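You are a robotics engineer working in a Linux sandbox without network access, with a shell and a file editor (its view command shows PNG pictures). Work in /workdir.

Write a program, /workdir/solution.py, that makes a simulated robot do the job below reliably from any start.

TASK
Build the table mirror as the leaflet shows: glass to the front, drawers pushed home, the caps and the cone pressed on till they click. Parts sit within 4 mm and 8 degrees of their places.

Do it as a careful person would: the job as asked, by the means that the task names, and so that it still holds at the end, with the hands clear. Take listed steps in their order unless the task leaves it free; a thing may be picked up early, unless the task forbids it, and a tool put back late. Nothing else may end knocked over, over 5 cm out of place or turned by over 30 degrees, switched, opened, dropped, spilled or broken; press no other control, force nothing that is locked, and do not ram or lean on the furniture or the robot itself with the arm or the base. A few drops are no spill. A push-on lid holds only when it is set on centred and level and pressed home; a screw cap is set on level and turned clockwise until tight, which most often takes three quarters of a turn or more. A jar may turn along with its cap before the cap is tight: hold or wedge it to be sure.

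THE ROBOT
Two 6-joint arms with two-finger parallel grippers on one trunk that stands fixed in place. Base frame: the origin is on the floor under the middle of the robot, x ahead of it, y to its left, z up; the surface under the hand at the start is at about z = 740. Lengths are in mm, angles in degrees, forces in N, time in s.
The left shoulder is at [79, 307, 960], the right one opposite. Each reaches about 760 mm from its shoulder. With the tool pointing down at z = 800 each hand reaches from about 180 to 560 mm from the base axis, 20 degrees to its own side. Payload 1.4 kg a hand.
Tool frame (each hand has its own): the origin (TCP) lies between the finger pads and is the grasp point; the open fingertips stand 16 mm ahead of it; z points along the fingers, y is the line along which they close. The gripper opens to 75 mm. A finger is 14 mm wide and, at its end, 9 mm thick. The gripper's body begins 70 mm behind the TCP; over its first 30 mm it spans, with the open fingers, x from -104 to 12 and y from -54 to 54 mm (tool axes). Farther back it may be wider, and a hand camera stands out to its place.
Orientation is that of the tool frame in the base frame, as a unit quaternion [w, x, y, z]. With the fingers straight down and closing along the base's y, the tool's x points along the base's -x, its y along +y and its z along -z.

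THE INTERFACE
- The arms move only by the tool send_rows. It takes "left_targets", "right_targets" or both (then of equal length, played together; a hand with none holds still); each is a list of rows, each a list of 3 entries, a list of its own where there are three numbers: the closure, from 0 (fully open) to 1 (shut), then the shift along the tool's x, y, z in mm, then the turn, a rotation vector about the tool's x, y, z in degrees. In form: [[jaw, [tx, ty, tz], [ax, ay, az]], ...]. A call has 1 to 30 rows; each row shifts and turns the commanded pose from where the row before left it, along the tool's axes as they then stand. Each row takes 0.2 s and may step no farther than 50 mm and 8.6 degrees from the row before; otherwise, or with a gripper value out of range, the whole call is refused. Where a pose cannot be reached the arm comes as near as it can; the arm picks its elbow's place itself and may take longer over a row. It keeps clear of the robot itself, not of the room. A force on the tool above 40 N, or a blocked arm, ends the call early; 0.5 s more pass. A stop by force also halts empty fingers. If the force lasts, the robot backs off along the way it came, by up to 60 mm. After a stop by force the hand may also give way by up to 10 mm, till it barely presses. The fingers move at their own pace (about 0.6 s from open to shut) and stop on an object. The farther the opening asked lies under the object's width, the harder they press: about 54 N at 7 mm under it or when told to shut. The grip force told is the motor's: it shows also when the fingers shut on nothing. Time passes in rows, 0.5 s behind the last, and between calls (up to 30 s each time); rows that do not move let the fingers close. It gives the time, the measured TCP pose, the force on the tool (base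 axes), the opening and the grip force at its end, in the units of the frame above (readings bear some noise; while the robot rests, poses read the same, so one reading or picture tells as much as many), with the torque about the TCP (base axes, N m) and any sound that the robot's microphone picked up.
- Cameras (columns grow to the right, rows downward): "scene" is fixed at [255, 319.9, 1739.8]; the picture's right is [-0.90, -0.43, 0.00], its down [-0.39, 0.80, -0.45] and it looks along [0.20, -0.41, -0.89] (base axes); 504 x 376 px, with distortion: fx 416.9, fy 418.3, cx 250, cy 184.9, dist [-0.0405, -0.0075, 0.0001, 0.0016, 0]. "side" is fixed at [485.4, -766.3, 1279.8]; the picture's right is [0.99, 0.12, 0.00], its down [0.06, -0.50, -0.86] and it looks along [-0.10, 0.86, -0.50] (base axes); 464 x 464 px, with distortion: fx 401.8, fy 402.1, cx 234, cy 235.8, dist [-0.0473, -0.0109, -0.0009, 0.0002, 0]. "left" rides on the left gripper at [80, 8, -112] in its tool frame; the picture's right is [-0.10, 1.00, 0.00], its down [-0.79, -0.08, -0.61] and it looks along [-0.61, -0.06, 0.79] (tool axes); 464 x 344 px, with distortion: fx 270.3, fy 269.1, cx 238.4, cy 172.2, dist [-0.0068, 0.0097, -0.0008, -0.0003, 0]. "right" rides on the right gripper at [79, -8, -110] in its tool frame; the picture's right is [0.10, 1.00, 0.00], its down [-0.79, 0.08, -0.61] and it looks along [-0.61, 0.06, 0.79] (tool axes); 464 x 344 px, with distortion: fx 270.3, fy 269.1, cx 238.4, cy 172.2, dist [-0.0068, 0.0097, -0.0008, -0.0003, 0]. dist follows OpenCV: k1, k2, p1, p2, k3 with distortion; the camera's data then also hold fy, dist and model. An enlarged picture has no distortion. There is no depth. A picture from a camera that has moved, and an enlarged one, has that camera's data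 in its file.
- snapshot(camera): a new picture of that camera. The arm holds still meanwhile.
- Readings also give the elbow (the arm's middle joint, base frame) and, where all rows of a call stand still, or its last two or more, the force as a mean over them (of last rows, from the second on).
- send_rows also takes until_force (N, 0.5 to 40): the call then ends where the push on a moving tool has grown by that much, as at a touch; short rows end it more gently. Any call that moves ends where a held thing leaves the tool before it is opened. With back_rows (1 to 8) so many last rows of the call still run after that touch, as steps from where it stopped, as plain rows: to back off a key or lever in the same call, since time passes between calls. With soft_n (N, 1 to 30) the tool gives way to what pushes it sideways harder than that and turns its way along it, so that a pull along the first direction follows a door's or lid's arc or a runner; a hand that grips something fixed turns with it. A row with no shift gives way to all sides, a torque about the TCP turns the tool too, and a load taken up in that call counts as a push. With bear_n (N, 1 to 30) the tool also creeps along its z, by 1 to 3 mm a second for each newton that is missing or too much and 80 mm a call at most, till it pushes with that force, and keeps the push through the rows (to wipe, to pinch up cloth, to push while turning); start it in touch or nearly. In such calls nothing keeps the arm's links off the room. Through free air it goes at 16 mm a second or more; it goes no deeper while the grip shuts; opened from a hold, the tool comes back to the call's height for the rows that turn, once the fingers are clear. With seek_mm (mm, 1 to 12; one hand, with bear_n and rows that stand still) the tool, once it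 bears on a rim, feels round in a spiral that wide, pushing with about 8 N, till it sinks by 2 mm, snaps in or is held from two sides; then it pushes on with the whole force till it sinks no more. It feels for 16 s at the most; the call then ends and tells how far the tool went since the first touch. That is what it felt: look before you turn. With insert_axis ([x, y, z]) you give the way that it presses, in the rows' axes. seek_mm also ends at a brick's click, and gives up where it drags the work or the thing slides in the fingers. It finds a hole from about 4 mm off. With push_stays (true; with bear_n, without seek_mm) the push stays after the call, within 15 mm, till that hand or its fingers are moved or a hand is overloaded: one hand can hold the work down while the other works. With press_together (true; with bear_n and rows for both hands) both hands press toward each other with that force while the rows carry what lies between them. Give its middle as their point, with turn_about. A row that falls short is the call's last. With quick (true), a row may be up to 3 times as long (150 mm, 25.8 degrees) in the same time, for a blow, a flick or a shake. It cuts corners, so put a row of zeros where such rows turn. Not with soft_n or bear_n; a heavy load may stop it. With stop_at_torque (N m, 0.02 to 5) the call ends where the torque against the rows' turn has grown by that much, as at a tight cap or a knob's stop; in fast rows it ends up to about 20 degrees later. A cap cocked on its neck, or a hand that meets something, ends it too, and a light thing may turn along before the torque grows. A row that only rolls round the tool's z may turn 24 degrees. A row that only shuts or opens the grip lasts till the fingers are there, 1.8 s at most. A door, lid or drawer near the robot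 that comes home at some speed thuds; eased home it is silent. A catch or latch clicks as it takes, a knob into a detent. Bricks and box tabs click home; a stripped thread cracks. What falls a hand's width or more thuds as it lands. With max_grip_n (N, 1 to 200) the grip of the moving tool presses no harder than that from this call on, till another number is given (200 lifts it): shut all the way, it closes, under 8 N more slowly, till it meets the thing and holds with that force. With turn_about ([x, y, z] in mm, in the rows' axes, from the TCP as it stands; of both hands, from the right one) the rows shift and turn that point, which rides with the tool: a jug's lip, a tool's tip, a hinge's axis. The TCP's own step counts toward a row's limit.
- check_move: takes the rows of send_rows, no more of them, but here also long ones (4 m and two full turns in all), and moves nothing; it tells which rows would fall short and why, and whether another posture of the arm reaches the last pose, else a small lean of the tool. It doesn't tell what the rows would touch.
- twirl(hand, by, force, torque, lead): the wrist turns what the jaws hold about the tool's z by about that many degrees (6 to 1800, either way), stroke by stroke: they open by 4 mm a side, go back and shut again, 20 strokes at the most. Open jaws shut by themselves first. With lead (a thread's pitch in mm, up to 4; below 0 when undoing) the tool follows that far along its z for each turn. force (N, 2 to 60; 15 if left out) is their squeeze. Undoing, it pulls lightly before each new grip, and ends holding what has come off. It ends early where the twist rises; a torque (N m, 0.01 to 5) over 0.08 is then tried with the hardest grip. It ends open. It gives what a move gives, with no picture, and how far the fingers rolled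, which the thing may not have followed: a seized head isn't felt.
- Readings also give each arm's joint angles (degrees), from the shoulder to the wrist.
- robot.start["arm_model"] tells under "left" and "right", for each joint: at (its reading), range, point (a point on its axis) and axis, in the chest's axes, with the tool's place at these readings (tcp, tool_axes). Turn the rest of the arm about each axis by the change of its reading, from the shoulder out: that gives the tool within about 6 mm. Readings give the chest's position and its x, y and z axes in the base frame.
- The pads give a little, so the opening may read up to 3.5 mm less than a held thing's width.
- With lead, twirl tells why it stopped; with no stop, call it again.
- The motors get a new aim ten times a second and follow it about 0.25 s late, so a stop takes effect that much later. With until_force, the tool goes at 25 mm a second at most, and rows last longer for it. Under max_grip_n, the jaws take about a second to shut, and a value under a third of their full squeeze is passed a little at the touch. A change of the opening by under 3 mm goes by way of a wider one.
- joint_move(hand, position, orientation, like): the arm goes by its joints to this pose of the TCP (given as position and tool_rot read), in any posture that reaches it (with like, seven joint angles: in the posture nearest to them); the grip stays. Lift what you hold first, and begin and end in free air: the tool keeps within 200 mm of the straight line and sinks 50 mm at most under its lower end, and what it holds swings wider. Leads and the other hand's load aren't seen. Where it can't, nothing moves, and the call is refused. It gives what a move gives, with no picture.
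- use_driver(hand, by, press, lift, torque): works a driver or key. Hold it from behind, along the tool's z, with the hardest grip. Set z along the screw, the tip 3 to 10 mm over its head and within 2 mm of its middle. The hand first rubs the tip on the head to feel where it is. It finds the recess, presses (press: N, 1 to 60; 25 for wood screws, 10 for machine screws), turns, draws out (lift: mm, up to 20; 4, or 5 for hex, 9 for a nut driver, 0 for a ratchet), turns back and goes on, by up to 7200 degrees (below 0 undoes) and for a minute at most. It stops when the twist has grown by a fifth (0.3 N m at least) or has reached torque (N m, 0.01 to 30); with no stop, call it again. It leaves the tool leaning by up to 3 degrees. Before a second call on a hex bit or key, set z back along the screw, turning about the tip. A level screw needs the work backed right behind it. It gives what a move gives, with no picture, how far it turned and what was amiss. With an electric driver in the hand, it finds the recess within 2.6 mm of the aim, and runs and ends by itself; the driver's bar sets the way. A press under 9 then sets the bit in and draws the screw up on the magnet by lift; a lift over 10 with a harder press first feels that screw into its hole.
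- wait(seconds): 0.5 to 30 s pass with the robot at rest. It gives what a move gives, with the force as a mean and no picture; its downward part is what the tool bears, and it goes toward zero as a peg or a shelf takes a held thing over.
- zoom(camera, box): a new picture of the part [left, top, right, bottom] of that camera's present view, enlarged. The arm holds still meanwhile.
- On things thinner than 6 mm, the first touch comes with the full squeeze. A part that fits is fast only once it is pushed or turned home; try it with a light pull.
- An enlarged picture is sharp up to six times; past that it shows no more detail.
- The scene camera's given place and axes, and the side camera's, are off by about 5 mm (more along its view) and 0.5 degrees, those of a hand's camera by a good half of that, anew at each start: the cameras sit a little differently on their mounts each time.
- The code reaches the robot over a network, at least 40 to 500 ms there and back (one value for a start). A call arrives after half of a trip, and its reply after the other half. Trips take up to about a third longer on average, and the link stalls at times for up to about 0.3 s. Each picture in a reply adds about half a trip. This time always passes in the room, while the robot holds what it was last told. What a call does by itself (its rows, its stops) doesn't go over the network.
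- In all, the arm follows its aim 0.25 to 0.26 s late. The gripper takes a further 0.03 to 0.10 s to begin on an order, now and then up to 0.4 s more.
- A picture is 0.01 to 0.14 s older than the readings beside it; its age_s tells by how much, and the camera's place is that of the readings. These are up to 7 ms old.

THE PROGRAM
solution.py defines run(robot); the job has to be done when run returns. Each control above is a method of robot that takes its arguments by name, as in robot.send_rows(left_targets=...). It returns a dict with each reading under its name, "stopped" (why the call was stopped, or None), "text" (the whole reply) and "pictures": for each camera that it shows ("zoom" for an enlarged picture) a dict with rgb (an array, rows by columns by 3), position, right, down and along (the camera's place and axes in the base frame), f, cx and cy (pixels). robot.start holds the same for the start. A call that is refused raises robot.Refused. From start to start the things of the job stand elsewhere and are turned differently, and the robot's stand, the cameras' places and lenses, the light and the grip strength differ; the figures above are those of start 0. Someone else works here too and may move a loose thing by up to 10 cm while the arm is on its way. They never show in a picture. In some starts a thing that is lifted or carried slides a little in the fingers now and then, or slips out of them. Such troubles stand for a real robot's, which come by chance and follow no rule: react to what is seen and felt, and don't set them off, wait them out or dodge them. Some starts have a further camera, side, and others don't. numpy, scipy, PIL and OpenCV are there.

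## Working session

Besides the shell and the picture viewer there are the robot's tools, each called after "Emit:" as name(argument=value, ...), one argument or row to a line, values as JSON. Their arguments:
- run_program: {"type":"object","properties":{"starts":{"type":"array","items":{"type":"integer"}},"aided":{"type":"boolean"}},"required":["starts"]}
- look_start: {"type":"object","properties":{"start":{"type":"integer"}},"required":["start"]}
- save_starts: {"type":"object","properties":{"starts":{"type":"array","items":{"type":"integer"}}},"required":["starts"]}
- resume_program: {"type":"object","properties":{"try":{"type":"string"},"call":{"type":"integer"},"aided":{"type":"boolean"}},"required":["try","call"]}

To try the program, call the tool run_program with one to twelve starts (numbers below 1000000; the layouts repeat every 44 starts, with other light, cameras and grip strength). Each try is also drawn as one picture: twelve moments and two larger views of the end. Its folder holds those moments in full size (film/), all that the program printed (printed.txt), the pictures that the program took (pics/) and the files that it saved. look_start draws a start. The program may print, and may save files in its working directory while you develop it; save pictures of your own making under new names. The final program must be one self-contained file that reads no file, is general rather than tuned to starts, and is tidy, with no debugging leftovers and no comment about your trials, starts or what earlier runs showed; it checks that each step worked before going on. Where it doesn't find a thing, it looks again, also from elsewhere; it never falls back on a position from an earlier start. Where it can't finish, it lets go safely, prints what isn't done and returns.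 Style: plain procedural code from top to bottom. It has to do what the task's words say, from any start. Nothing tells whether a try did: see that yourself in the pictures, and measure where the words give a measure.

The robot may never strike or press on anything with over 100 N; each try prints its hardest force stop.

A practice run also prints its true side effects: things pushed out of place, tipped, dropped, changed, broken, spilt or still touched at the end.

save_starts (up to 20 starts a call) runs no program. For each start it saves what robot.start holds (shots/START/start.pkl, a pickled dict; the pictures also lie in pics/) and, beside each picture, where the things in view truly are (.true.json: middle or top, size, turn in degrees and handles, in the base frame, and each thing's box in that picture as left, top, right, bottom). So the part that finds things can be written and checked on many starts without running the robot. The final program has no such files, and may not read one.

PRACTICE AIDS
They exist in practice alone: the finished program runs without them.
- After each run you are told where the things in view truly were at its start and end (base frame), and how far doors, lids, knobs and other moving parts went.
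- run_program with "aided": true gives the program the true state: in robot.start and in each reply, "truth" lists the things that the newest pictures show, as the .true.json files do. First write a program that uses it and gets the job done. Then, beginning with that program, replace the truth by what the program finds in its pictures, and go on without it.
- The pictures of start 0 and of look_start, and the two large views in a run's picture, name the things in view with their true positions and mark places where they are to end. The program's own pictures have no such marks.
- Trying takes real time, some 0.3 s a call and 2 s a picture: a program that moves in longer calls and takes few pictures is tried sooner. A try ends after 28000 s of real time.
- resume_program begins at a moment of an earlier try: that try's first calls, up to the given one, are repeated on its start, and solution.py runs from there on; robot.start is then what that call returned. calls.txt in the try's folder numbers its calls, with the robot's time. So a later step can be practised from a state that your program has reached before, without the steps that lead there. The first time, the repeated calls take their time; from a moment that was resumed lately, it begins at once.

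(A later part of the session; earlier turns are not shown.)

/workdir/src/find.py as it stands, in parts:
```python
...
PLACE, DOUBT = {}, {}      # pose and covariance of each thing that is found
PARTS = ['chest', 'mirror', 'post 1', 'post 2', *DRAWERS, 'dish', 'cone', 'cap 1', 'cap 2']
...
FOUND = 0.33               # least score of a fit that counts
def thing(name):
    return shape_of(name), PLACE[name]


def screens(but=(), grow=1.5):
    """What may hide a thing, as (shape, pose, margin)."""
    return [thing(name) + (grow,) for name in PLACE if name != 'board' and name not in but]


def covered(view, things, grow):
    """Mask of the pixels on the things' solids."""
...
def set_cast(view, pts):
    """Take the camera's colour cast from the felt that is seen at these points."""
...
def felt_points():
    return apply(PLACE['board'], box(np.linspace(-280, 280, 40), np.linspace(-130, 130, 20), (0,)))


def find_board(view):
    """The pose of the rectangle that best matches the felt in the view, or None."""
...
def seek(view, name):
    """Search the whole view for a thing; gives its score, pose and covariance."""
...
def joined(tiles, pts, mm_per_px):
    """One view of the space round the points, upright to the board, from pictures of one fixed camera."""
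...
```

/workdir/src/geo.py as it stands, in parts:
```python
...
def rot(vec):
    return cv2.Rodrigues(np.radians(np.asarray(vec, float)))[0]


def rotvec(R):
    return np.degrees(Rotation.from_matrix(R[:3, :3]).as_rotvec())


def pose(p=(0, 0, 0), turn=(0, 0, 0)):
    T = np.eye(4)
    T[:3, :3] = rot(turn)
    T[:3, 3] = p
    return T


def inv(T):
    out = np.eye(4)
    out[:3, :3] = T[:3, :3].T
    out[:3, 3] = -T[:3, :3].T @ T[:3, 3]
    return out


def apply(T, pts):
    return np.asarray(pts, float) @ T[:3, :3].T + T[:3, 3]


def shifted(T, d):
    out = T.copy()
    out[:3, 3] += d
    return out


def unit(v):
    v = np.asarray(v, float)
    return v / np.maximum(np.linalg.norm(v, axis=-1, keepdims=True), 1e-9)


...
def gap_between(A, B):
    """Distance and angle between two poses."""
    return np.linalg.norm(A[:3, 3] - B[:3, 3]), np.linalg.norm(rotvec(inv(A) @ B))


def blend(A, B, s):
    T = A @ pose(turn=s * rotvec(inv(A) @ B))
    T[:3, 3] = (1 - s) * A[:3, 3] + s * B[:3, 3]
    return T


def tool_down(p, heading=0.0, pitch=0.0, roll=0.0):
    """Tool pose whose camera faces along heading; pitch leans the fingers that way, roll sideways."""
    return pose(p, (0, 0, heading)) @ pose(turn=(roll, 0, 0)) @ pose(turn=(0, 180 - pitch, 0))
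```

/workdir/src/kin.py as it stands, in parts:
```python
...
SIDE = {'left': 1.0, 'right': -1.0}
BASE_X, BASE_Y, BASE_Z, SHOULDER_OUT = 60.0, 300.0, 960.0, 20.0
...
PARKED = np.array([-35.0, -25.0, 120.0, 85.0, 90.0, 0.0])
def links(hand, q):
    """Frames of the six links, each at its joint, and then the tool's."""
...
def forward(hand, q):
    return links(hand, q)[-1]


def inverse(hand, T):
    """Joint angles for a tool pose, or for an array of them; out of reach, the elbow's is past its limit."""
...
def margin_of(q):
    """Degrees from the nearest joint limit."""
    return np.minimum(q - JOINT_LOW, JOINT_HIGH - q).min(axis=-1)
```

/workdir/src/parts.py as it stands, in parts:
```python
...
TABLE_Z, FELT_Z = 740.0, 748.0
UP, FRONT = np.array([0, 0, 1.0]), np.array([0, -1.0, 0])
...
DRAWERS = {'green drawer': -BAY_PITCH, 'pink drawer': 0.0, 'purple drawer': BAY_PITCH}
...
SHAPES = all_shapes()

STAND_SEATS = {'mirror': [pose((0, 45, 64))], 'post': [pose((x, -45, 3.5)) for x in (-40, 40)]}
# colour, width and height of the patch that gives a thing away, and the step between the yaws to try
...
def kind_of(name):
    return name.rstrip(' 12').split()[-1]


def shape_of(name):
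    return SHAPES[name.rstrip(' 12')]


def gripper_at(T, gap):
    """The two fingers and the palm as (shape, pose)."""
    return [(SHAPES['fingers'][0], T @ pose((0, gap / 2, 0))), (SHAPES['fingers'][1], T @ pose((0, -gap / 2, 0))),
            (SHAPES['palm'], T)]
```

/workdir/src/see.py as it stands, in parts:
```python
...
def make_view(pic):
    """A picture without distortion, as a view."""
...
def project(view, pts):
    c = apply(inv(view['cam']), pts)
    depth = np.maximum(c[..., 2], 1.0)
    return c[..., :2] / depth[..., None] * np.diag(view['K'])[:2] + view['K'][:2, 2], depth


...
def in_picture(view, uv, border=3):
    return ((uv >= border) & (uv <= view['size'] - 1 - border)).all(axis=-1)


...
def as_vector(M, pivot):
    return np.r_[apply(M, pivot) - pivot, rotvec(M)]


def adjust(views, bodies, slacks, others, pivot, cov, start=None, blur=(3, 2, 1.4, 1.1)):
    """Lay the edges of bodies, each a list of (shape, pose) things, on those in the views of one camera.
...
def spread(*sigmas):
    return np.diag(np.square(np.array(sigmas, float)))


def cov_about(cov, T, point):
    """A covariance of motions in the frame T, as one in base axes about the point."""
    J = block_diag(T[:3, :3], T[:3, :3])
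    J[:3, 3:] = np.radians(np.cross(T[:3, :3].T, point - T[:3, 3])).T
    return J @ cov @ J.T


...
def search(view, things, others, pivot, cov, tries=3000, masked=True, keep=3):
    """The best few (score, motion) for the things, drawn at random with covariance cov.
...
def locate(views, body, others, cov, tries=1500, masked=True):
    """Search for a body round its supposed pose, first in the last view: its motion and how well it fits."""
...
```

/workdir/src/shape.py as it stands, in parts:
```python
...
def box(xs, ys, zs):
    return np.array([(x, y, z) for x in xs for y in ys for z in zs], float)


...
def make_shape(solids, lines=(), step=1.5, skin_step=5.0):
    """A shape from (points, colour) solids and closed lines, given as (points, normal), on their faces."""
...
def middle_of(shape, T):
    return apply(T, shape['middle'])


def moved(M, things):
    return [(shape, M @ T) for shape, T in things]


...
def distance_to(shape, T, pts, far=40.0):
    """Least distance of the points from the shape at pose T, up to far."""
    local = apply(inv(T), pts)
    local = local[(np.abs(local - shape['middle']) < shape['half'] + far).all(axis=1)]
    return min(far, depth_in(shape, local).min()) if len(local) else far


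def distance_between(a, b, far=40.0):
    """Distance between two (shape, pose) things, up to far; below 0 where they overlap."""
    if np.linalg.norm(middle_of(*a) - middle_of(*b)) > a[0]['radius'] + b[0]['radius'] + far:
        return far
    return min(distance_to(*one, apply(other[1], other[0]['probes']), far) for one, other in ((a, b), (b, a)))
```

```bash
cd /workdir && cat > src/cell.py <<'E'
from find import *
from kin import *


# ---------------------------------------------------------------- the robot, and where its hands truly are

JOB = {}       # the robot, its last readings, its cameras
ARM = {}       # for each hand: its calibration, its camera's mount, the opening asked
HELD = {}      # the part in a hand: hand, name, pose in the tool's frame and its covariance
SEATED = []    # the parts that are on the chest
ROOM_MIDDLE = pose((400, 0, FELT_Z))
DRIFT = 0.2    # degrees by which a joint's error wanders with the posture


class Trouble(Exception):
    """A step did not go as planned."""


def command(control, **arguments):
    try:
        reply = getattr(JOB['robot'], control)(**arguments)
    except JOB['robot'].Refused as refusal:
        raise Trouble(f'the robot refused: {refusal}')
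    if 'left_position' in reply:
        JOB['now'] = reply
    return reply


def read_pose(hand):
    w, x, y, z = JOB['now'][hand + '_tool_rot']
    T = shifted(np.eye(4), JOB['now'][hand + '_position'])
    T[:3, :3] = Rotation.from_quat([x, y, z, w]).as_matrix()
    return T


def read_joints(hand):
    return inverse(hand, read_pose(hand))


def read_gap(hand):
    return JOB['now'][hand + '_finger_gap']


def errors_of(x):
    """Joint, tool and base errors in a calibration vector."""
    return x[:6] + x[6:12], pose(x[12:15], x[15:18]), ROOM_MIDDLE @ pose(x[18:21], x[21:]) @ inv(ROOM_MIDDLE)


def pose_at(hand, q, x=None):
    """The tool's true pose at these joint readings."""
    joints, tool, base = errors_of(ARM[hand]['x'] if x is None else x)
    return base @ forward(hand, q + joints) @ tool


def joints_for(hand, T):
    """The joint readings that truly give this tool pose, or these."""
    joints, tool, base = errors_of(ARM[hand]['x'])
    return inverse(hand, inv(base) @ T @ inv(tool)) - joints


def tool_pose(hand):
    return pose_at(hand, read_joints(hand))


def begin(robot):
    for store in (JOB, ARM, HELD, SEATED, PLACE, DOUBT):
        store.clear()
    JOB.update(robot=robot, now=robot.start, lens={}, fix={})
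    command('wait', seconds=0.5)
    for hand in SIDE:
        told = take_view(hand)['told']
        ARM[hand] = {'x': np.zeros(24), 'q': read_joints(hand), 'mount': inv(read_pose(hand)) @ told, 'gap': 75.0,
                     'P': spread(*[2.5] * 6, *[DRIFT] * 6, 2, 2, 3, 0.4, 0.4, 0.4, 9, 9, 5, 0.4, 0.4, 0.6)}


def hand_doubt(hand, pivot):
    """How the tool moves, about the pivot, with each number of the calibration; this ages with the posture."""
    arm, q = ARM[hand], read_joints(hand)
    fade = np.ones(24)
    fade[6:12] = np.exp(-0.02 - np.abs(q - arm['q']).max() / 25)
    arm['x'], arm['q'] = arm['x'] * fade, q
    arm['P'] = arm['P'] * np.outer(fade, fade) + np.diag(DRIFT ** 2 * (1 - fade ** 2))
    back = inv(pose_at(hand, q))
    return np.array([as_vector(pose_at(hand, q, arm['x'] + 0.1 * d) @ back, pivot) / 0.1 for d in np.eye(24)]).T


def learn(hand, H, error, cov):
    """Take in a measured error of the tool's pose, with the covariance that is left of it."""
    arm = ARM[hand]
    before = H @ arm['P'] @ H.T
    gain = arm['P'] @ H.T @ np.linalg.inv(before)
    arm['x'] = arm['x'] + gain @ error
    arm['P'] = arm['P'] - gain @ (before - cov) @ gain.T


# ---------------------------------------------------------------- looking

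def camera_pose(camera, told):
    return tool_pose(camera) @ ARM[camera]['mount'] if camera in ARM else JOB['fix'].get(camera, np.eye(4)) @ told


def take_view(camera, box=None):
    if box is None:
        view = make_view(command('snapshot', camera=camera)['pictures'][camera])
    else:
        view = make_view(command('zoom', camera=camera, box=[int(round(b)) for b in box])['pictures']['zoom'])
    view['cam'] = camera_pose(camera, view['told'])
    view['cast'] = JOB['lens'].get(camera, (0, 0))
    return view


def zoom_on(camera, wide, pts, most=3.5):
    """An enlarged view that holds the points."""
    uv = np.clip(project(wide, pts)[0], 0, wide['size'])
    size = wide['size'] * np.clip((np.ptp(uv, axis=0) / wide['size']).max() * 1.2, 1 / most, 1)
    corner = np.clip((uv.min(axis=0) + uv.max(axis=0) - size) / 2, 0, wide['size'] - size)
    return take_view(camera, np.r_[corner, corner + size])


def load_of(hand, T):
    """What the hand at pose T carries, as a list of (shape, pose)."""
    return [(shape_of(HELD['name']), T @ HELD['T'])] if HELD.get('hand') == hand else []


def bodies(apart):
    """Lists of the names that move as one, beginning with those asked for apart."""
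    names = list(apart) + [name for name in PLACE if name not in apart and name not in SEATED]
    return [[name] + [n for n in SEATED if name == 'chest' and n not in apart] for name in names]


def leeway(name, across, turn):
    """A covariance for a thing that may have been pushed about on what it stands on."""
    upright = kind_of(name) in ROUND and PLACE[name][2, 2] > 0.9
    return spread(across, across, 0.15 * across, 0.15 * turn, 0.15 * turn, 0.01 if upright else turn)


def settle_on(group, move, cov):
    for name in group:
        PLACE[name] = move @ PLACE[name]
    DOUBT[group[0]] = cov + leeway(group[0], 0.6, 0.4)


def match_room(views, groups, slacks, others, pivot, cov, start):
    things = [[thing(name) for name in group] for group in groups]
    fit = adjust(views, things, slacks, others, pivot, cov, start)
    fit['matched'] = fit['share'] @ fit['amount']
    fit['of'] = {name: (s, a) for name, s, a in zip(sum(groups, []), fit['share'], fit['amount'])}
    return fit


def look(hand, names=(), near=None, slack=None):
    """Find the hand's camera among the known things, the named ones from it, and what the hand holds.

    near gives points worth an enlarged view, slack a covariance to add to the first named thing's.
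    Gives the names that were found.
    """
    T = tool_pose(hand)
    pivot = apply(T, (-20, 0, -100))
    H = hand_doubt(hand, pivot)
    cov = H @ ARM[hand]['P'] @ H.T
    T, wide = tool_pose(hand), take_view(hand)
    hand_parts = gripper_at(T, read_gap(hand))
    wide['mask'] = covered(wide, hand_parts + load_of(hand, T), 3)
    others = [part + (2.0,) for part in hand_parts + load_of(hand, T)]
    groups = bodies(names)
    slacks = [DOUBT[group[0]] for group in groups]
    if slack is not None:
        slacks[0] = slacks[0] + slack
    starts = [M for _, M in search(wide, [thing(name) for name in PLACE], others, pivot, 1.5 * cov, 4000, keep=2)]
    fits = [match_room([wide], groups, slacks, others, pivot, cov, [M] + [np.eye(4)] * len(groups)) for M in starts]
    fit = max(fits, key=lambda f: f['matched'], default=None)
    if fit is None or fit['matched'] < max(25, 0.35 * fit['amount'].sum()):
        return []
    shared, moves, found = fit['moves'][0], fit['moves'], []
    set_cast(wide, apply(shared, felt_points()))
    JOB['lens'][hand] = wide['cast']
    for i, name in enumerate(names):
        body = [thing(n) for n in groups[i]]
        around = [(shape, shared @ pose_, grow) for shape, pose_, grow in screens(groups[i])]
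        seen = locate([wide], moved(shared, body), others + around, slacks[i] + leeway(name, 4, 3))
        if seen['score'] > FOUND and seen['amount'] > 8:
            found.append(name)
            moves[i + 1] = inv(shared) @ seen['move'] @ shared
            step = as_vector(moves[i + 1], middle_of(*body[0]))
            slacks[i] = slacks[i] + np.outer(step, step)
    views = [wide]
    if found and near is None:
        near = apply(moves[1] @ PLACE[names[0]], shape_of(names[0])['corners'])
    if near is not None and len(near):
        views.append(zoom_on(hand, wide, apply(shared, near)))
    fit = match_room(views, groups, slacks, others, pivot, cov, moves)
    if HELD.get('hand') == hand:
        find_held(views, T, [part + (1.0,) for part in hand_parts]
                  + [(shape, fit['moves'][0] @ pose_, grow) for shape, pose_, grow in screens()])
    learn(hand, H, as_vector(inv(fit['moves'][0]), pivot), fit['covs'][0])
    for i, name in enumerate(names):
        if name in found:
            settle_on(groups[i], fit['moves'][i + 1], fit['covs'][i + 1])
    return found


def find_held(views, T, others):
    """Measure how the held part lies in the fingers; it may have slid there."""
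    part = load_of(HELD['hand'], T)
    middle = middle_of(*part[0])
    usual, slid = (cov_about(c, T, middle) for c in (HELD['cov'], HELD['cov'] + spread(5, 0.1, 5, 0.1, 9, 0.1)))
    fit, wider = (locate(views, part, others, cov, tries, False) for cov, tries in ((usual, 600), (slid, 3000)))
    if wider['score'] > fit['score'] + 0.06:
        fit = wider
    HELD['seen'] = fit['score'] > FOUND
    if HELD['seen']:
        HELD['T'] = inv(T) @ fit['move'] @ T @ HELD['T']


def tune_mount(hand, cov):
    """Correct the camera's mount by where it sees the fingers; gives the covariance that is left."""
    wide, T = take_view(hand), tool_pose(hand)
    parts = gripper_at(T, read_gap(hand))
    tips = apply(T, box((-20, 8), (-read_gap(hand) / 2 - 8, read_gap(hand) / 2 + 8), (-25, 15)))
    if cov is None:
        cov = cov_about(spread(3.5, 3.5, 3.5, 0.25, 0.25, 0.25), wide['cam'], middle_of(*parts[0]))
    fit = locate([zoom_on(hand, wide, tips), wide], parts[:2], [parts[2] + (2.0,)], cov, 2500, False)
    if fit['share'] < 0.6:
        return cov
    ARM[hand]['mount'] = inv(T) @ inv(fit['move']) @ wide['cam']
    return 2 * fit['cov']


def overview(camera):
    """A fixed camera's sharp view of the board and the table round it."""
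    wide = take_view(camera)
    if 'board' not in PLACE:
        PLACE['board'] = find_board(wide)
        if PLACE['board'] is None:
            del PLACE['board']
            return None
    ground = apply(PLACE['board'], box(np.linspace(-370, 370, 20), np.linspace(-200, 280, 13), (0,)))
    above = apply(PLACE['board'], box((-300, 300), (-150, 150), (130,)))
    uv = project(wide, ground)[0]
    uv = uv[in_picture(wide, uv)]
    size = wide['size'] * min(1, 1.15 * wide['K'][0, 0] / project(wide, PLACE['board'][:3, 3])[1])
    counts = np.ceil((np.ptp(uv, axis=0) - 4) / (size - 4)).astype(int)
    tiles = [wide]
    for x, y, _ in box(*(np.linspace(a, b, n) for a, b, n in zip(uv.min(axis=0), uv.max(axis=0) - size, counts)), (0,)):
        corner = np.clip((x, y), 0, wide['size'] - size)
        if ((uv > corner + 6) & (uv < corner + size - 6)).all(axis=1).any():
            tiles.append(take_view(camera, np.r_[corner, corner + size]))
    view = joined(tiles, np.vstack([ground, above]), 1.2)
    set_cast(view, felt_points())
    JOB['lens'][camera] = view.get('cast', (0, 0))
    if camera not in JOB['fix']:
        DOUBT.setdefault('board', spread(10, 10, 0.05, 0.02, 0.02, 2))
        groups, eye, cov = bodies(['board']), view['cam'][:3, 3], spread(6, 6, 9, 0.5, 0.5, 0.5)
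        starts = search(view, [thing(name) for name in PLACE], [], eye, cov, keep=1)
        fit = match_room([view], groups, [DOUBT[group[0]] for group in groups], [], eye, cov,
                         [starts[0][1]] + [np.eye(4)] * len(groups))
        JOB['fix'][camera] = inv(fit['moves'][0])
        view['cam'] = JOB['fix'][camera] @ view['cam']
        PLACE['board'], DOUBT['board'] = fit['moves'][1] @ PLACE['board'], spread(0.7, 0.7, 0.1, 0.03, 0.03, 0.1)
    return view


def take_stock(view, names):
    """See that the named things are where they were, and search the view for the others."""
    for name in [name for name in names if name in PLACE and name not in SEATED]:
        group = bodies([name])[0]
        fit = locate([view], [thing(n) for n in group], screens(group), DOUBT[name] + leeway(name, 3, 2))
        if fit['score'] > FOUND:
            settle_on(group, fit['move'], fit['cov'])
        elif name not in ('chest', 'stand'):
            del PLACE[name]
        elif name == 'chest':
            riders = {n: inv(PLACE[name]) @ PLACE.pop(n) for n in group[1:]}
            score, T, cov = seek(view, name)
            if score > FOUND:
                settle_on([name], T @ inv(PLACE[name]), cov)
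            PLACE.update({n: PLACE[name] @ seat for n, seat in riders.items()})
    for name in [name for name in names if name not in PLACE]:
        score, T, cov = seek(view, name)
        if score > FOUND:
            PLACE[name] = T
            settle_on([name], np.eye(4), cov)
E
cat > src/move.py <<'E'
from cell import *


# ---------------------------------------------------------------- keeping clear

def block(xs, ys, zs):
    return make_shape([(box(xs, ys, zs), '')], step=200, skin_step=500)


# the table, the board, and the space beside the board in which other things may stand (in the board's frame)
GROUND = [block((-900, 900), (-200, 900), (-90, -8)), block((-300, 300), (-150, 150), (-20, 0))]
BESIDE = [block((-800, -325), (-140, 330), (-8, 85)), block((-800, -372), (-140, 330), (-8, 142)),
          block((338, 800), (-200, 330), (-8, 45))]
BEHIND = make_shape([(np.vstack([box((-260, 280), (0, 300), (-8,)), box((-260, 280), (70, 300), (260,))]), '')],
                    step=200, skin_step=500)


def hand_at(hand, T, gap):
    return gripper_at(T, gap) + [(SHAPES['camera'], T @ ARM[hand]['mount'])]


def room_round(pieces, but=(), far=25.0):
    """Least distance, up to far, of the (shape, pose) pieces from the things and from what is beside the board."""
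    board = PLACE['board']
    back = max(apply(inv(board) @ PLACE[name], shape_of(name)['corners'])[:, 1].max() for name in PLACE)
    probes = np.vstack([apply(T, shape['probes']) for shape, T in pieces])
    walls = [(shape, board) for shape in BESIDE] + [(BEHIND, board @ pose((0, max(195, back + 25), 0)))]
    return min([distance_to(*wall, probes, far) for wall in walls]
               + [distance_between(piece, thing(name), far) for piece in pieces for name in PLACE
                  if name != 'board' and name not in but])


def over_ground(pieces):
    probes = np.vstack([apply(T, shape['probes']) for shape, T in pieces])
    return min(distance_to(shape, PLACE['board'], probes) for shape in GROUND)


def arm_room(hand, T, but=()):
    """Least distance of the wrist and the forearm from the things."""
    frames = links(hand, inverse(hand, T))
    elbow, wrist, last = (frames[i][:3, 3] for i in (2, 3, 4))
    pts = np.array([last, wrist, 0.7 * wrist + 0.3 * elbow])
    return min(distance_to(*thing(name), pts, 80) for name in PLACE if name not in but) - 42


def clearance(hand, T):
    pieces = hand_at(hand, T, ARM[hand]['gap']) + load_of(hand, T)
    return min(room_round(pieces), over_ground(pieces), arm_room(hand, T))


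# ---------------------------------------------------------------- moving

def jaw_of(hand):
    return 1 - ARM[hand]['gap'] / 75 if HELD.get('hand') != hand else 1.0


def rows_through(hand, joints):
    rows, last = [], read_pose(hand)
    for q in joints:
        T = forward(hand, q)
        rows.append([float(jaw_of(hand)), (inv(last) @ T)[:3, 3].tolist(), rotvec(inv(last) @ T).tolist()])
        last = T
    return rows


def play(hand, rows, **options):
    """Send the rows; tells whether they were stopped at a touch that was asked for."""
    for first in range(0, len(rows), 30):
        stopped = command('send_rows', **{hand + '_targets': rows[first:first + 30]}, **options)['stopped']
        if HELD.get('hand') == hand and read_gap(hand) < HELD['width'] - 5.5:
            raise Trouble(f"the {HELD['name']} has left the fingers")
        if stopped and 'until_force' not in options:
            raise Trouble(f'the {hand} arm was stopped: {stopped}')
        if stopped:
            return True
    return False


def line(A, B, step):
    distance, angle = gap_between(A, B)
    n = int(max(distance / step, angle / min(5, step / 4))) + 1
    return np.array([blend(A, B, (i + 1) / n) for i in range(n)])


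def slide(hand, T, step=12.0, **options):
    """Go straight to the true pose T."""
    return play(hand, rows_through(hand, joints_for(hand, line(tool_pose(hand), T, step))), **options)


def move_to(hand, T, step=12.0, within=0.6, tries=4):
    """Go straight to T and take up what the soft joints leave over."""
    for _ in range(tries):
        distance, angle = gap_between(tool_pose(hand), T)
        if distance < within and angle < within / 1.5:
            break
        slide(hand, T, step)


def set_gap(hand, gap):
    ARM[hand]['gap'] = float(np.clip(gap, 0, 75))
    play(hand, [[jaw_of(hand), [0, 0, 0], [0, 0, 0]]])


def raised(hand, T, height):
    """T lifted, and drawn toward the shoulder as far as the reach asks."""
    inward = unit((BASE_X - T[0, 3], SIDE[hand] * BASE_Y - T[1, 3], 0))
    poses = np.array([shifted(T, height * UP + d * inward) for d in range(0, 200, 10)])
    return poses[np.minimum(margin_of(joints_for(hand, poses)), 4).argmax()]


def leg(hand, qa, qb, step=24.0):
    """Joint angles from one posture to another: along a straight line where the joints allow it."""
    joints = np.vstack([qa, joints_for(hand, line(pose_at(hand, qa), pose_at(hand, qb), step))])
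    if np.abs(np.diff(joints, axis=0)).max() < 12 and margin_of(joints).min() > min(margin_of(joints[[0, -1]]).min(), 4) - 1:
        return joints[1:]
    turn = np.abs(qb - qa)
    return np.linspace(qa, qb, int(max(turn[:3].sum() * 8 / step, turn.sum() / 7)) + 2)[1:]


def route(hand, goal):
    """The lowest way to the goal that keeps clear, as joint angles, with its least clearance."""
    start = tool_pose(hand)
    enough = min(16, clearance(hand, start) - 2, clearance(hand, goal) - 2)
    top, best = max(start[2, 3], goal[2, 3]), (-99.0, None)
    for height in (None, 0, 25, 50, 85, 125, 170):
        stops = [] if height is None else [raised(hand, T, top + height - T[2, 3]) for T in (start, goal)]
        postures = [read_joints(hand)] + [joints_for(hand, T) for T in stops + [goal]]
        joints = np.vstack([leg(hand, a, b) for a, b in zip(postures, postures[1:])])
        room = 99.0
        for q in joints:
            room = min(room, clearance(hand, pose_at(hand, q)))
            if room < best[0]:
                break
        best = max(best, (room, joints), key=lambda b: b[0])
        if best[0] >= enough:
            break
    return best[1], best[0] - min(enough, 5)


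def travel(hand, goal):
    joints, room = route(hand, goal)
    if room < 0:
        raise Trouble(f'the {hand} hand has no free way')
    play(hand, rows_through(hand, joints))


def park(hand):
    if np.abs(read_joints(hand) - PARKED).max() < 4:
        return
    if 'board' in PLACE:
        travel(hand, pose_at(hand, PARKED))
    else:
        play(hand, rows_through(hand, np.linspace(read_joints(hand), PARKED, 24)[1:]))


def viewpoint(hand, spot, distance, headings, pitches=(0, 12, 24)):
    """A free pose from which the hand's camera sees the spot a little above the fingers, or None."""
    sight = apply(ARM[hand]['mount'], distance * unit((0, -0.2, 1)))
    poses = [tool_down((0, 0, 0), heading, pitch) for heading in headings for pitch in pitches]
    poses = [shifted(T, spot - apply(T, sight)) for T in poses]
    return next((T for T in poses if margin_of(joints_for(hand, T)) > 6 and clearance(hand, T) > 20), None)
E
cat > src/plan.py <<'E'
from move import *


# ---------------------------------------------------------------- choosing hand, grip and place

BACK = 48.0      # how far a hand stands back from its grip to look


def grip(at, heading, pitch, width, cost, seats=True):
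    """A way to hold a part: the pads' middle at a point of it."""
    return {'G': tool_down(at, heading, pitch) @ pose((0, 0, -3)), 'width': width, 'cost': cost, 'seats': seats}


def grips_of(kind):
    if kind == 'chest':
        return [grip(at + (68,), heading, pitch, 22.4, abs(pitch - 10) / 30 + (heading % 180 == 0) * 0.6)
                for at in SOCKETS for heading in (0, 90, 180, 270) for pitch in (-12, 0, 12, 24, 36)]
    if kind == 'drawer':
        return ([grip((0, 14, 17), 90, pitch, 58, abs(pitch - 32) / 12) for pitch in (26, 32, 38, 44)]
                + [grip((0, y, 17), heading, pitch, 58, abs(pitch - 15) / 30 + abs(y - 45) / 60, False)
                   for y in (18, 45, 72) for heading in (90, -90) for pitch in (-12, 0, 15, 30, 40)]
                + [grip((0, 88.5, 24), heading, pitch, 3, 3, False) for heading in (0, 180) for pitch in (0, 15, 30, 40)])
    if kind == 'post':
        return [grip((0, 0, 66), heading, pitch, 13.8, abs(pitch - 24) / 20 + heading / 900)
                for heading in (0, 90) for pitch in (0, 12, 24, 36, 48)]
    if kind == 'mirror':
        return [grip(rot((0, side * angle, 0)) @ (0, 0, 46), 90 + 90 * side, pitch, 9.8, abs(angle) / 40 + (pitch < 0) * 0.5)
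                for side in (-1, 1) for pitch, angle in ((-30, 0), (-30, -25), (-15, 0), (0, 0), (15, 0), (30, 0), (30, 25),
                                                         (45, 20), (45, 40), (56, 40))]
    height, width = {'dish': (19.5, 44.2), 'cone': (16, 23.8), 'cap': (15.5, 26.6)}[kind]
    return [grip((0, 0, height), 0, pitch, width, abs(pitch - 12) / 25) for pitch in (0, 12, 22, 30, 37, 44)]


GRIPS = {kind_of(name): grips_of(kind_of(name)) for name in PARTS}


def twins(name):
    """The turns of a part that leave it the same."""
    step = 15 if kind_of(name) in ROUND else 180 if kind_of(name) == 'post' else 360
    return np.array([pose(turn=(0, 0, yaw)) for yaw in range(0, 360, step)])


def pick_turns(name):
    """The turns in which a part may be taken, with their costs: the mirror may be rocked in its stand."""
    if name == 'mirror':
        leans = np.array([0, 5, 9, 12, 15])
        return np.array([pose(turn=(lean, 0, 0)) for lean in leans]), (leans / 6) ** 2
    return twins(name), np.zeros(len(twins(name)))


def lift_of(name, T):
    """The shift that frees a part at pose T."""
    return T[..., :3, 2] * 22 if name == 'mirror' else UP * (27 if kind_of(name) == 'post' else 20)


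def opening(name, way):
    return min(75, way['width'] + (38 if name == 'mirror' else 20))


def along(T, shift):
    out = np.array(T)
    out[..., :3, 3] += shift
    return out


def reach_cost(hand, poses):
    margin = np.min([margin_of(joints_for(hand, T)) for T in poses], axis=0)
    return np.where(margin > 0, np.maximum(16 - margin, 0) ** 2 / 40, np.inf)


def stops_of(part, way, shift):
    """Tool poses at a part's pose (or poses): holding it, with it shifted clear, and standing back from it."""
    T = part @ way['G']
    return T, along(T, shift), T @ pose((0, 0, -BACK))


def room_cost(room):
    return np.inf if room < 2.5 else max(14 - room, 0) ** 2 / 25


def pick_room(hand, name, way, part):
    stops = stops_of(part, way, lift_of(name, part))
    return min(min(room_round(hand_at(hand, T, opening(name, way)), [name]), arm_room(hand, T),
                   over_ground(hand_at(hand, T, 0)[2:]) - 6) for T in stops)


def place_room(hand, name, way, part, shift, onto):
    stops, shape = stops_of(part, way, shift), shape_of(name)
    hands = [hand_at(hand, T, min(75, way['width'] + 10)) for T in stops]
    room = min(min(room_round(pieces[2:], [name]), arm_room(hand, T, [name]), over_ground(pieces[2:]) - 6,
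                   room_round(pieces[:2], [name] + onto), room_round(pieces[:2], [name]) + 7 * bool(onto))
               for T, pieces in zip(stops, hands))
    return min(room, room_round([(shape, part), (shape, along(part, shift))], [name] + onto + SEATED * bool(onto)))


def reach_table(name, parts, shift, ways):
    """Cost of reaching each pose of a part with each hand and grip."""
    return np.array([[reach_cost(hand, stops_of(parts, way, shift)) for way in ways] for hand in SIDE])


def plan_carry(name, goals, costs, shift, onto=()):
    """The best hand, grip, turn to take the part in and goal to bring it to (along -shift), or None."""
    ways = [way for way in GRIPS[kind_of(name)] if way['seats'] or not onto]
    turns, turn_costs = pick_turns(name)
    starts = PLACE[name] @ turns
    taking = reach_table(name, starts, lift_of(name, starts), ways) + turn_costs + [[way['cost']] for way in ways]
    leaving = reach_table(name, goals, shift, ways) + costs
    checked = set()
    while len(checked) < 400:
        total = taking.min(axis=2) + leaving.min(axis=2)
        h, w = np.unravel_index(total.argmin(), total.shape)
        hand, i, j = list(SIDE)[h], taking[h, w].argmin(), leaving[h, w].argmin()
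        if np.isinf(total[h, w]):
            break
        if ('take', h, w, i) not in checked:
            checked.add(('take', h, w, i))
            taking[h, w, i] += room_cost(pick_room(hand, name, ways[w], starts[i]))
        elif ('leave', h, w, j) not in checked:
            checked.add(('leave', h, w, j))
            leaving[h, w, j] += room_cost(place_room(hand, name, ways[w], goals[j], shift, list(onto)))
        else:
            return {'hand': hand, 'way': ways[w], 'turn': turns[i], 'goal': goals[j], 'cost': total[h, w]}
    return None


def free_room(name, poses, but=(), outline_pts=None):
    """How far a part at each pose would lie from the other things; below 0 where it is off the board."""
    cell, corner, board = 3.0, np.array([-420.0, -330.0]), inv(PLACE['board'])
    free = np.ones((220, 280), np.uint8)
    for other in PLACE:
        if other not in ('board', name, *but):
            pts = (apply(board @ PLACE[other], shape_of(other)['corners'])[:, :2] - corner) / cell
            cv2.fillConvexPoly(free, cv2.convexHull(pts.round().astype(np.int32)), 0)
    distance = cv2.distanceTransform(free, cv2.DIST_L2, 5) * cell
    own = shape_of(name)['probes'] if outline_pts is None else outline_pts
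    own = own[np.unique(np.round(own[:, :2] / 12), axis=0, return_index=True)[1]]
    pts = ((board @ poses)[:, :2] @ np.c_[own, np.ones(len(own))].T).transpose(0, 2, 1)
    i, j = np.clip((pts - corner) / cell, 0, (279, 219)).round().astype(int).transpose(2, 0, 1)
    off_board = (np.abs(pts) > (294, 144)).any(axis=(1, 2))
    return np.where(off_board & (outline_pts is None), -1, distance[j, i].min(axis=1))


def board_poses(step, yaws):
    spots = box(np.arange(-270, 271, step), np.arange(-120, 121, step), (0,))
    return PLACE['board'] @ np.array([pose(p, (0, 0, yaw)) for p in spots for yaw in yaws])


LANE = box(np.linspace(-110, 110, 20), np.linspace(-175, 55, 20), (0,))     # what the work needs round the chest


def chest_costs(poses):
    """How ill each pose of the chest suits the work: it should face the robot, near it, with room in front."""
    room = free_room('chest', poses, ['dish'] + SEATED)
    lane = free_room('chest', poses, ['dish', *DRAWERS] + SEATED, LANE)
    away = np.hypot((poses[:, 0, 3] - 365) / 45, (poses[:, 1, 3] + 10) / 90)
    askew = np.degrees(np.arctan2(-poses[:, 1, 1], poses[:, 0, 1])) / 12
    return np.where(room < 5, np.inf, away ** 2 + askew ** 2 + np.maximum(26 - room, 0) ** 2 / 50 + (lane < 3) * 3)


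def spare_poses(name, avoid=None):
    """Free poses on the board for putting a part by, with their costs."""
    round_ = kind_of(name) in ROUND
    poses = board_poses(30, (0,) if round_ else range(0, 360, 30))
    room = free_room(name, poses)
    middles = poses @ np.r_[shape_of(name)['middle'], 1]
    costs = np.maximum(30 - room, 0) ** 2 / 100 + np.linalg.norm(middles[:, :3] - middle_of(*thing(name)), axis=1) / 150
    keep = room > 8
    if avoid is not None:
        keep &= np.linalg.norm(middles[:, None, :2] - avoid[None, :, :2], axis=2).min(axis=1) > shape_of(name)['radius'] + 10
    return poses[keep], costs[keep]


def plan_detour(name, goals, costs, shift, onto=(), avoid=None):
    """A plan to put the part by where it can be taken again for one of the goals."""
    poses, spare_costs = spare_poses(name, avoid)
    poses, spare_costs = (poses[:, None] @ twins(name)).reshape(-1, 4, 4), np.repeat(spare_costs, len(twins(name)))
    ways = [way for way in GRIPS[kind_of(name)] if way['seats'] or not onto]
    onward = (reach_table(name, goals, shift, ways) + costs).min(axis=2) + [way['cost'] for way in ways]
    onward = (reach_table(name, poses, lift_of(name, poses), ways) + onward[:, :, None]).min(axis=(0, 1))
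    if kind_of(name) in ROUND:
        onward = np.repeat(onward.reshape(-1, len(twins(name))).min(axis=1), len(twins(name)))
    return plan_carry(name, poses, spare_costs + onward, 20 * UP) if len(poses) else None
E
python3 - <<'E'
s=open('/workdir/src/parts.py').read()
s=s.replace("STAND_SEATS =","ROUND = ('dish', 'cone', 'cap')\nSTAND_SEATS =")
open('/workdir/src/parts.py','w').write(s)
E
cd src && python3 -c "import time;t=time.time();import plan;print(time.time()-t)"
```

```text
1.7930665016174316
```

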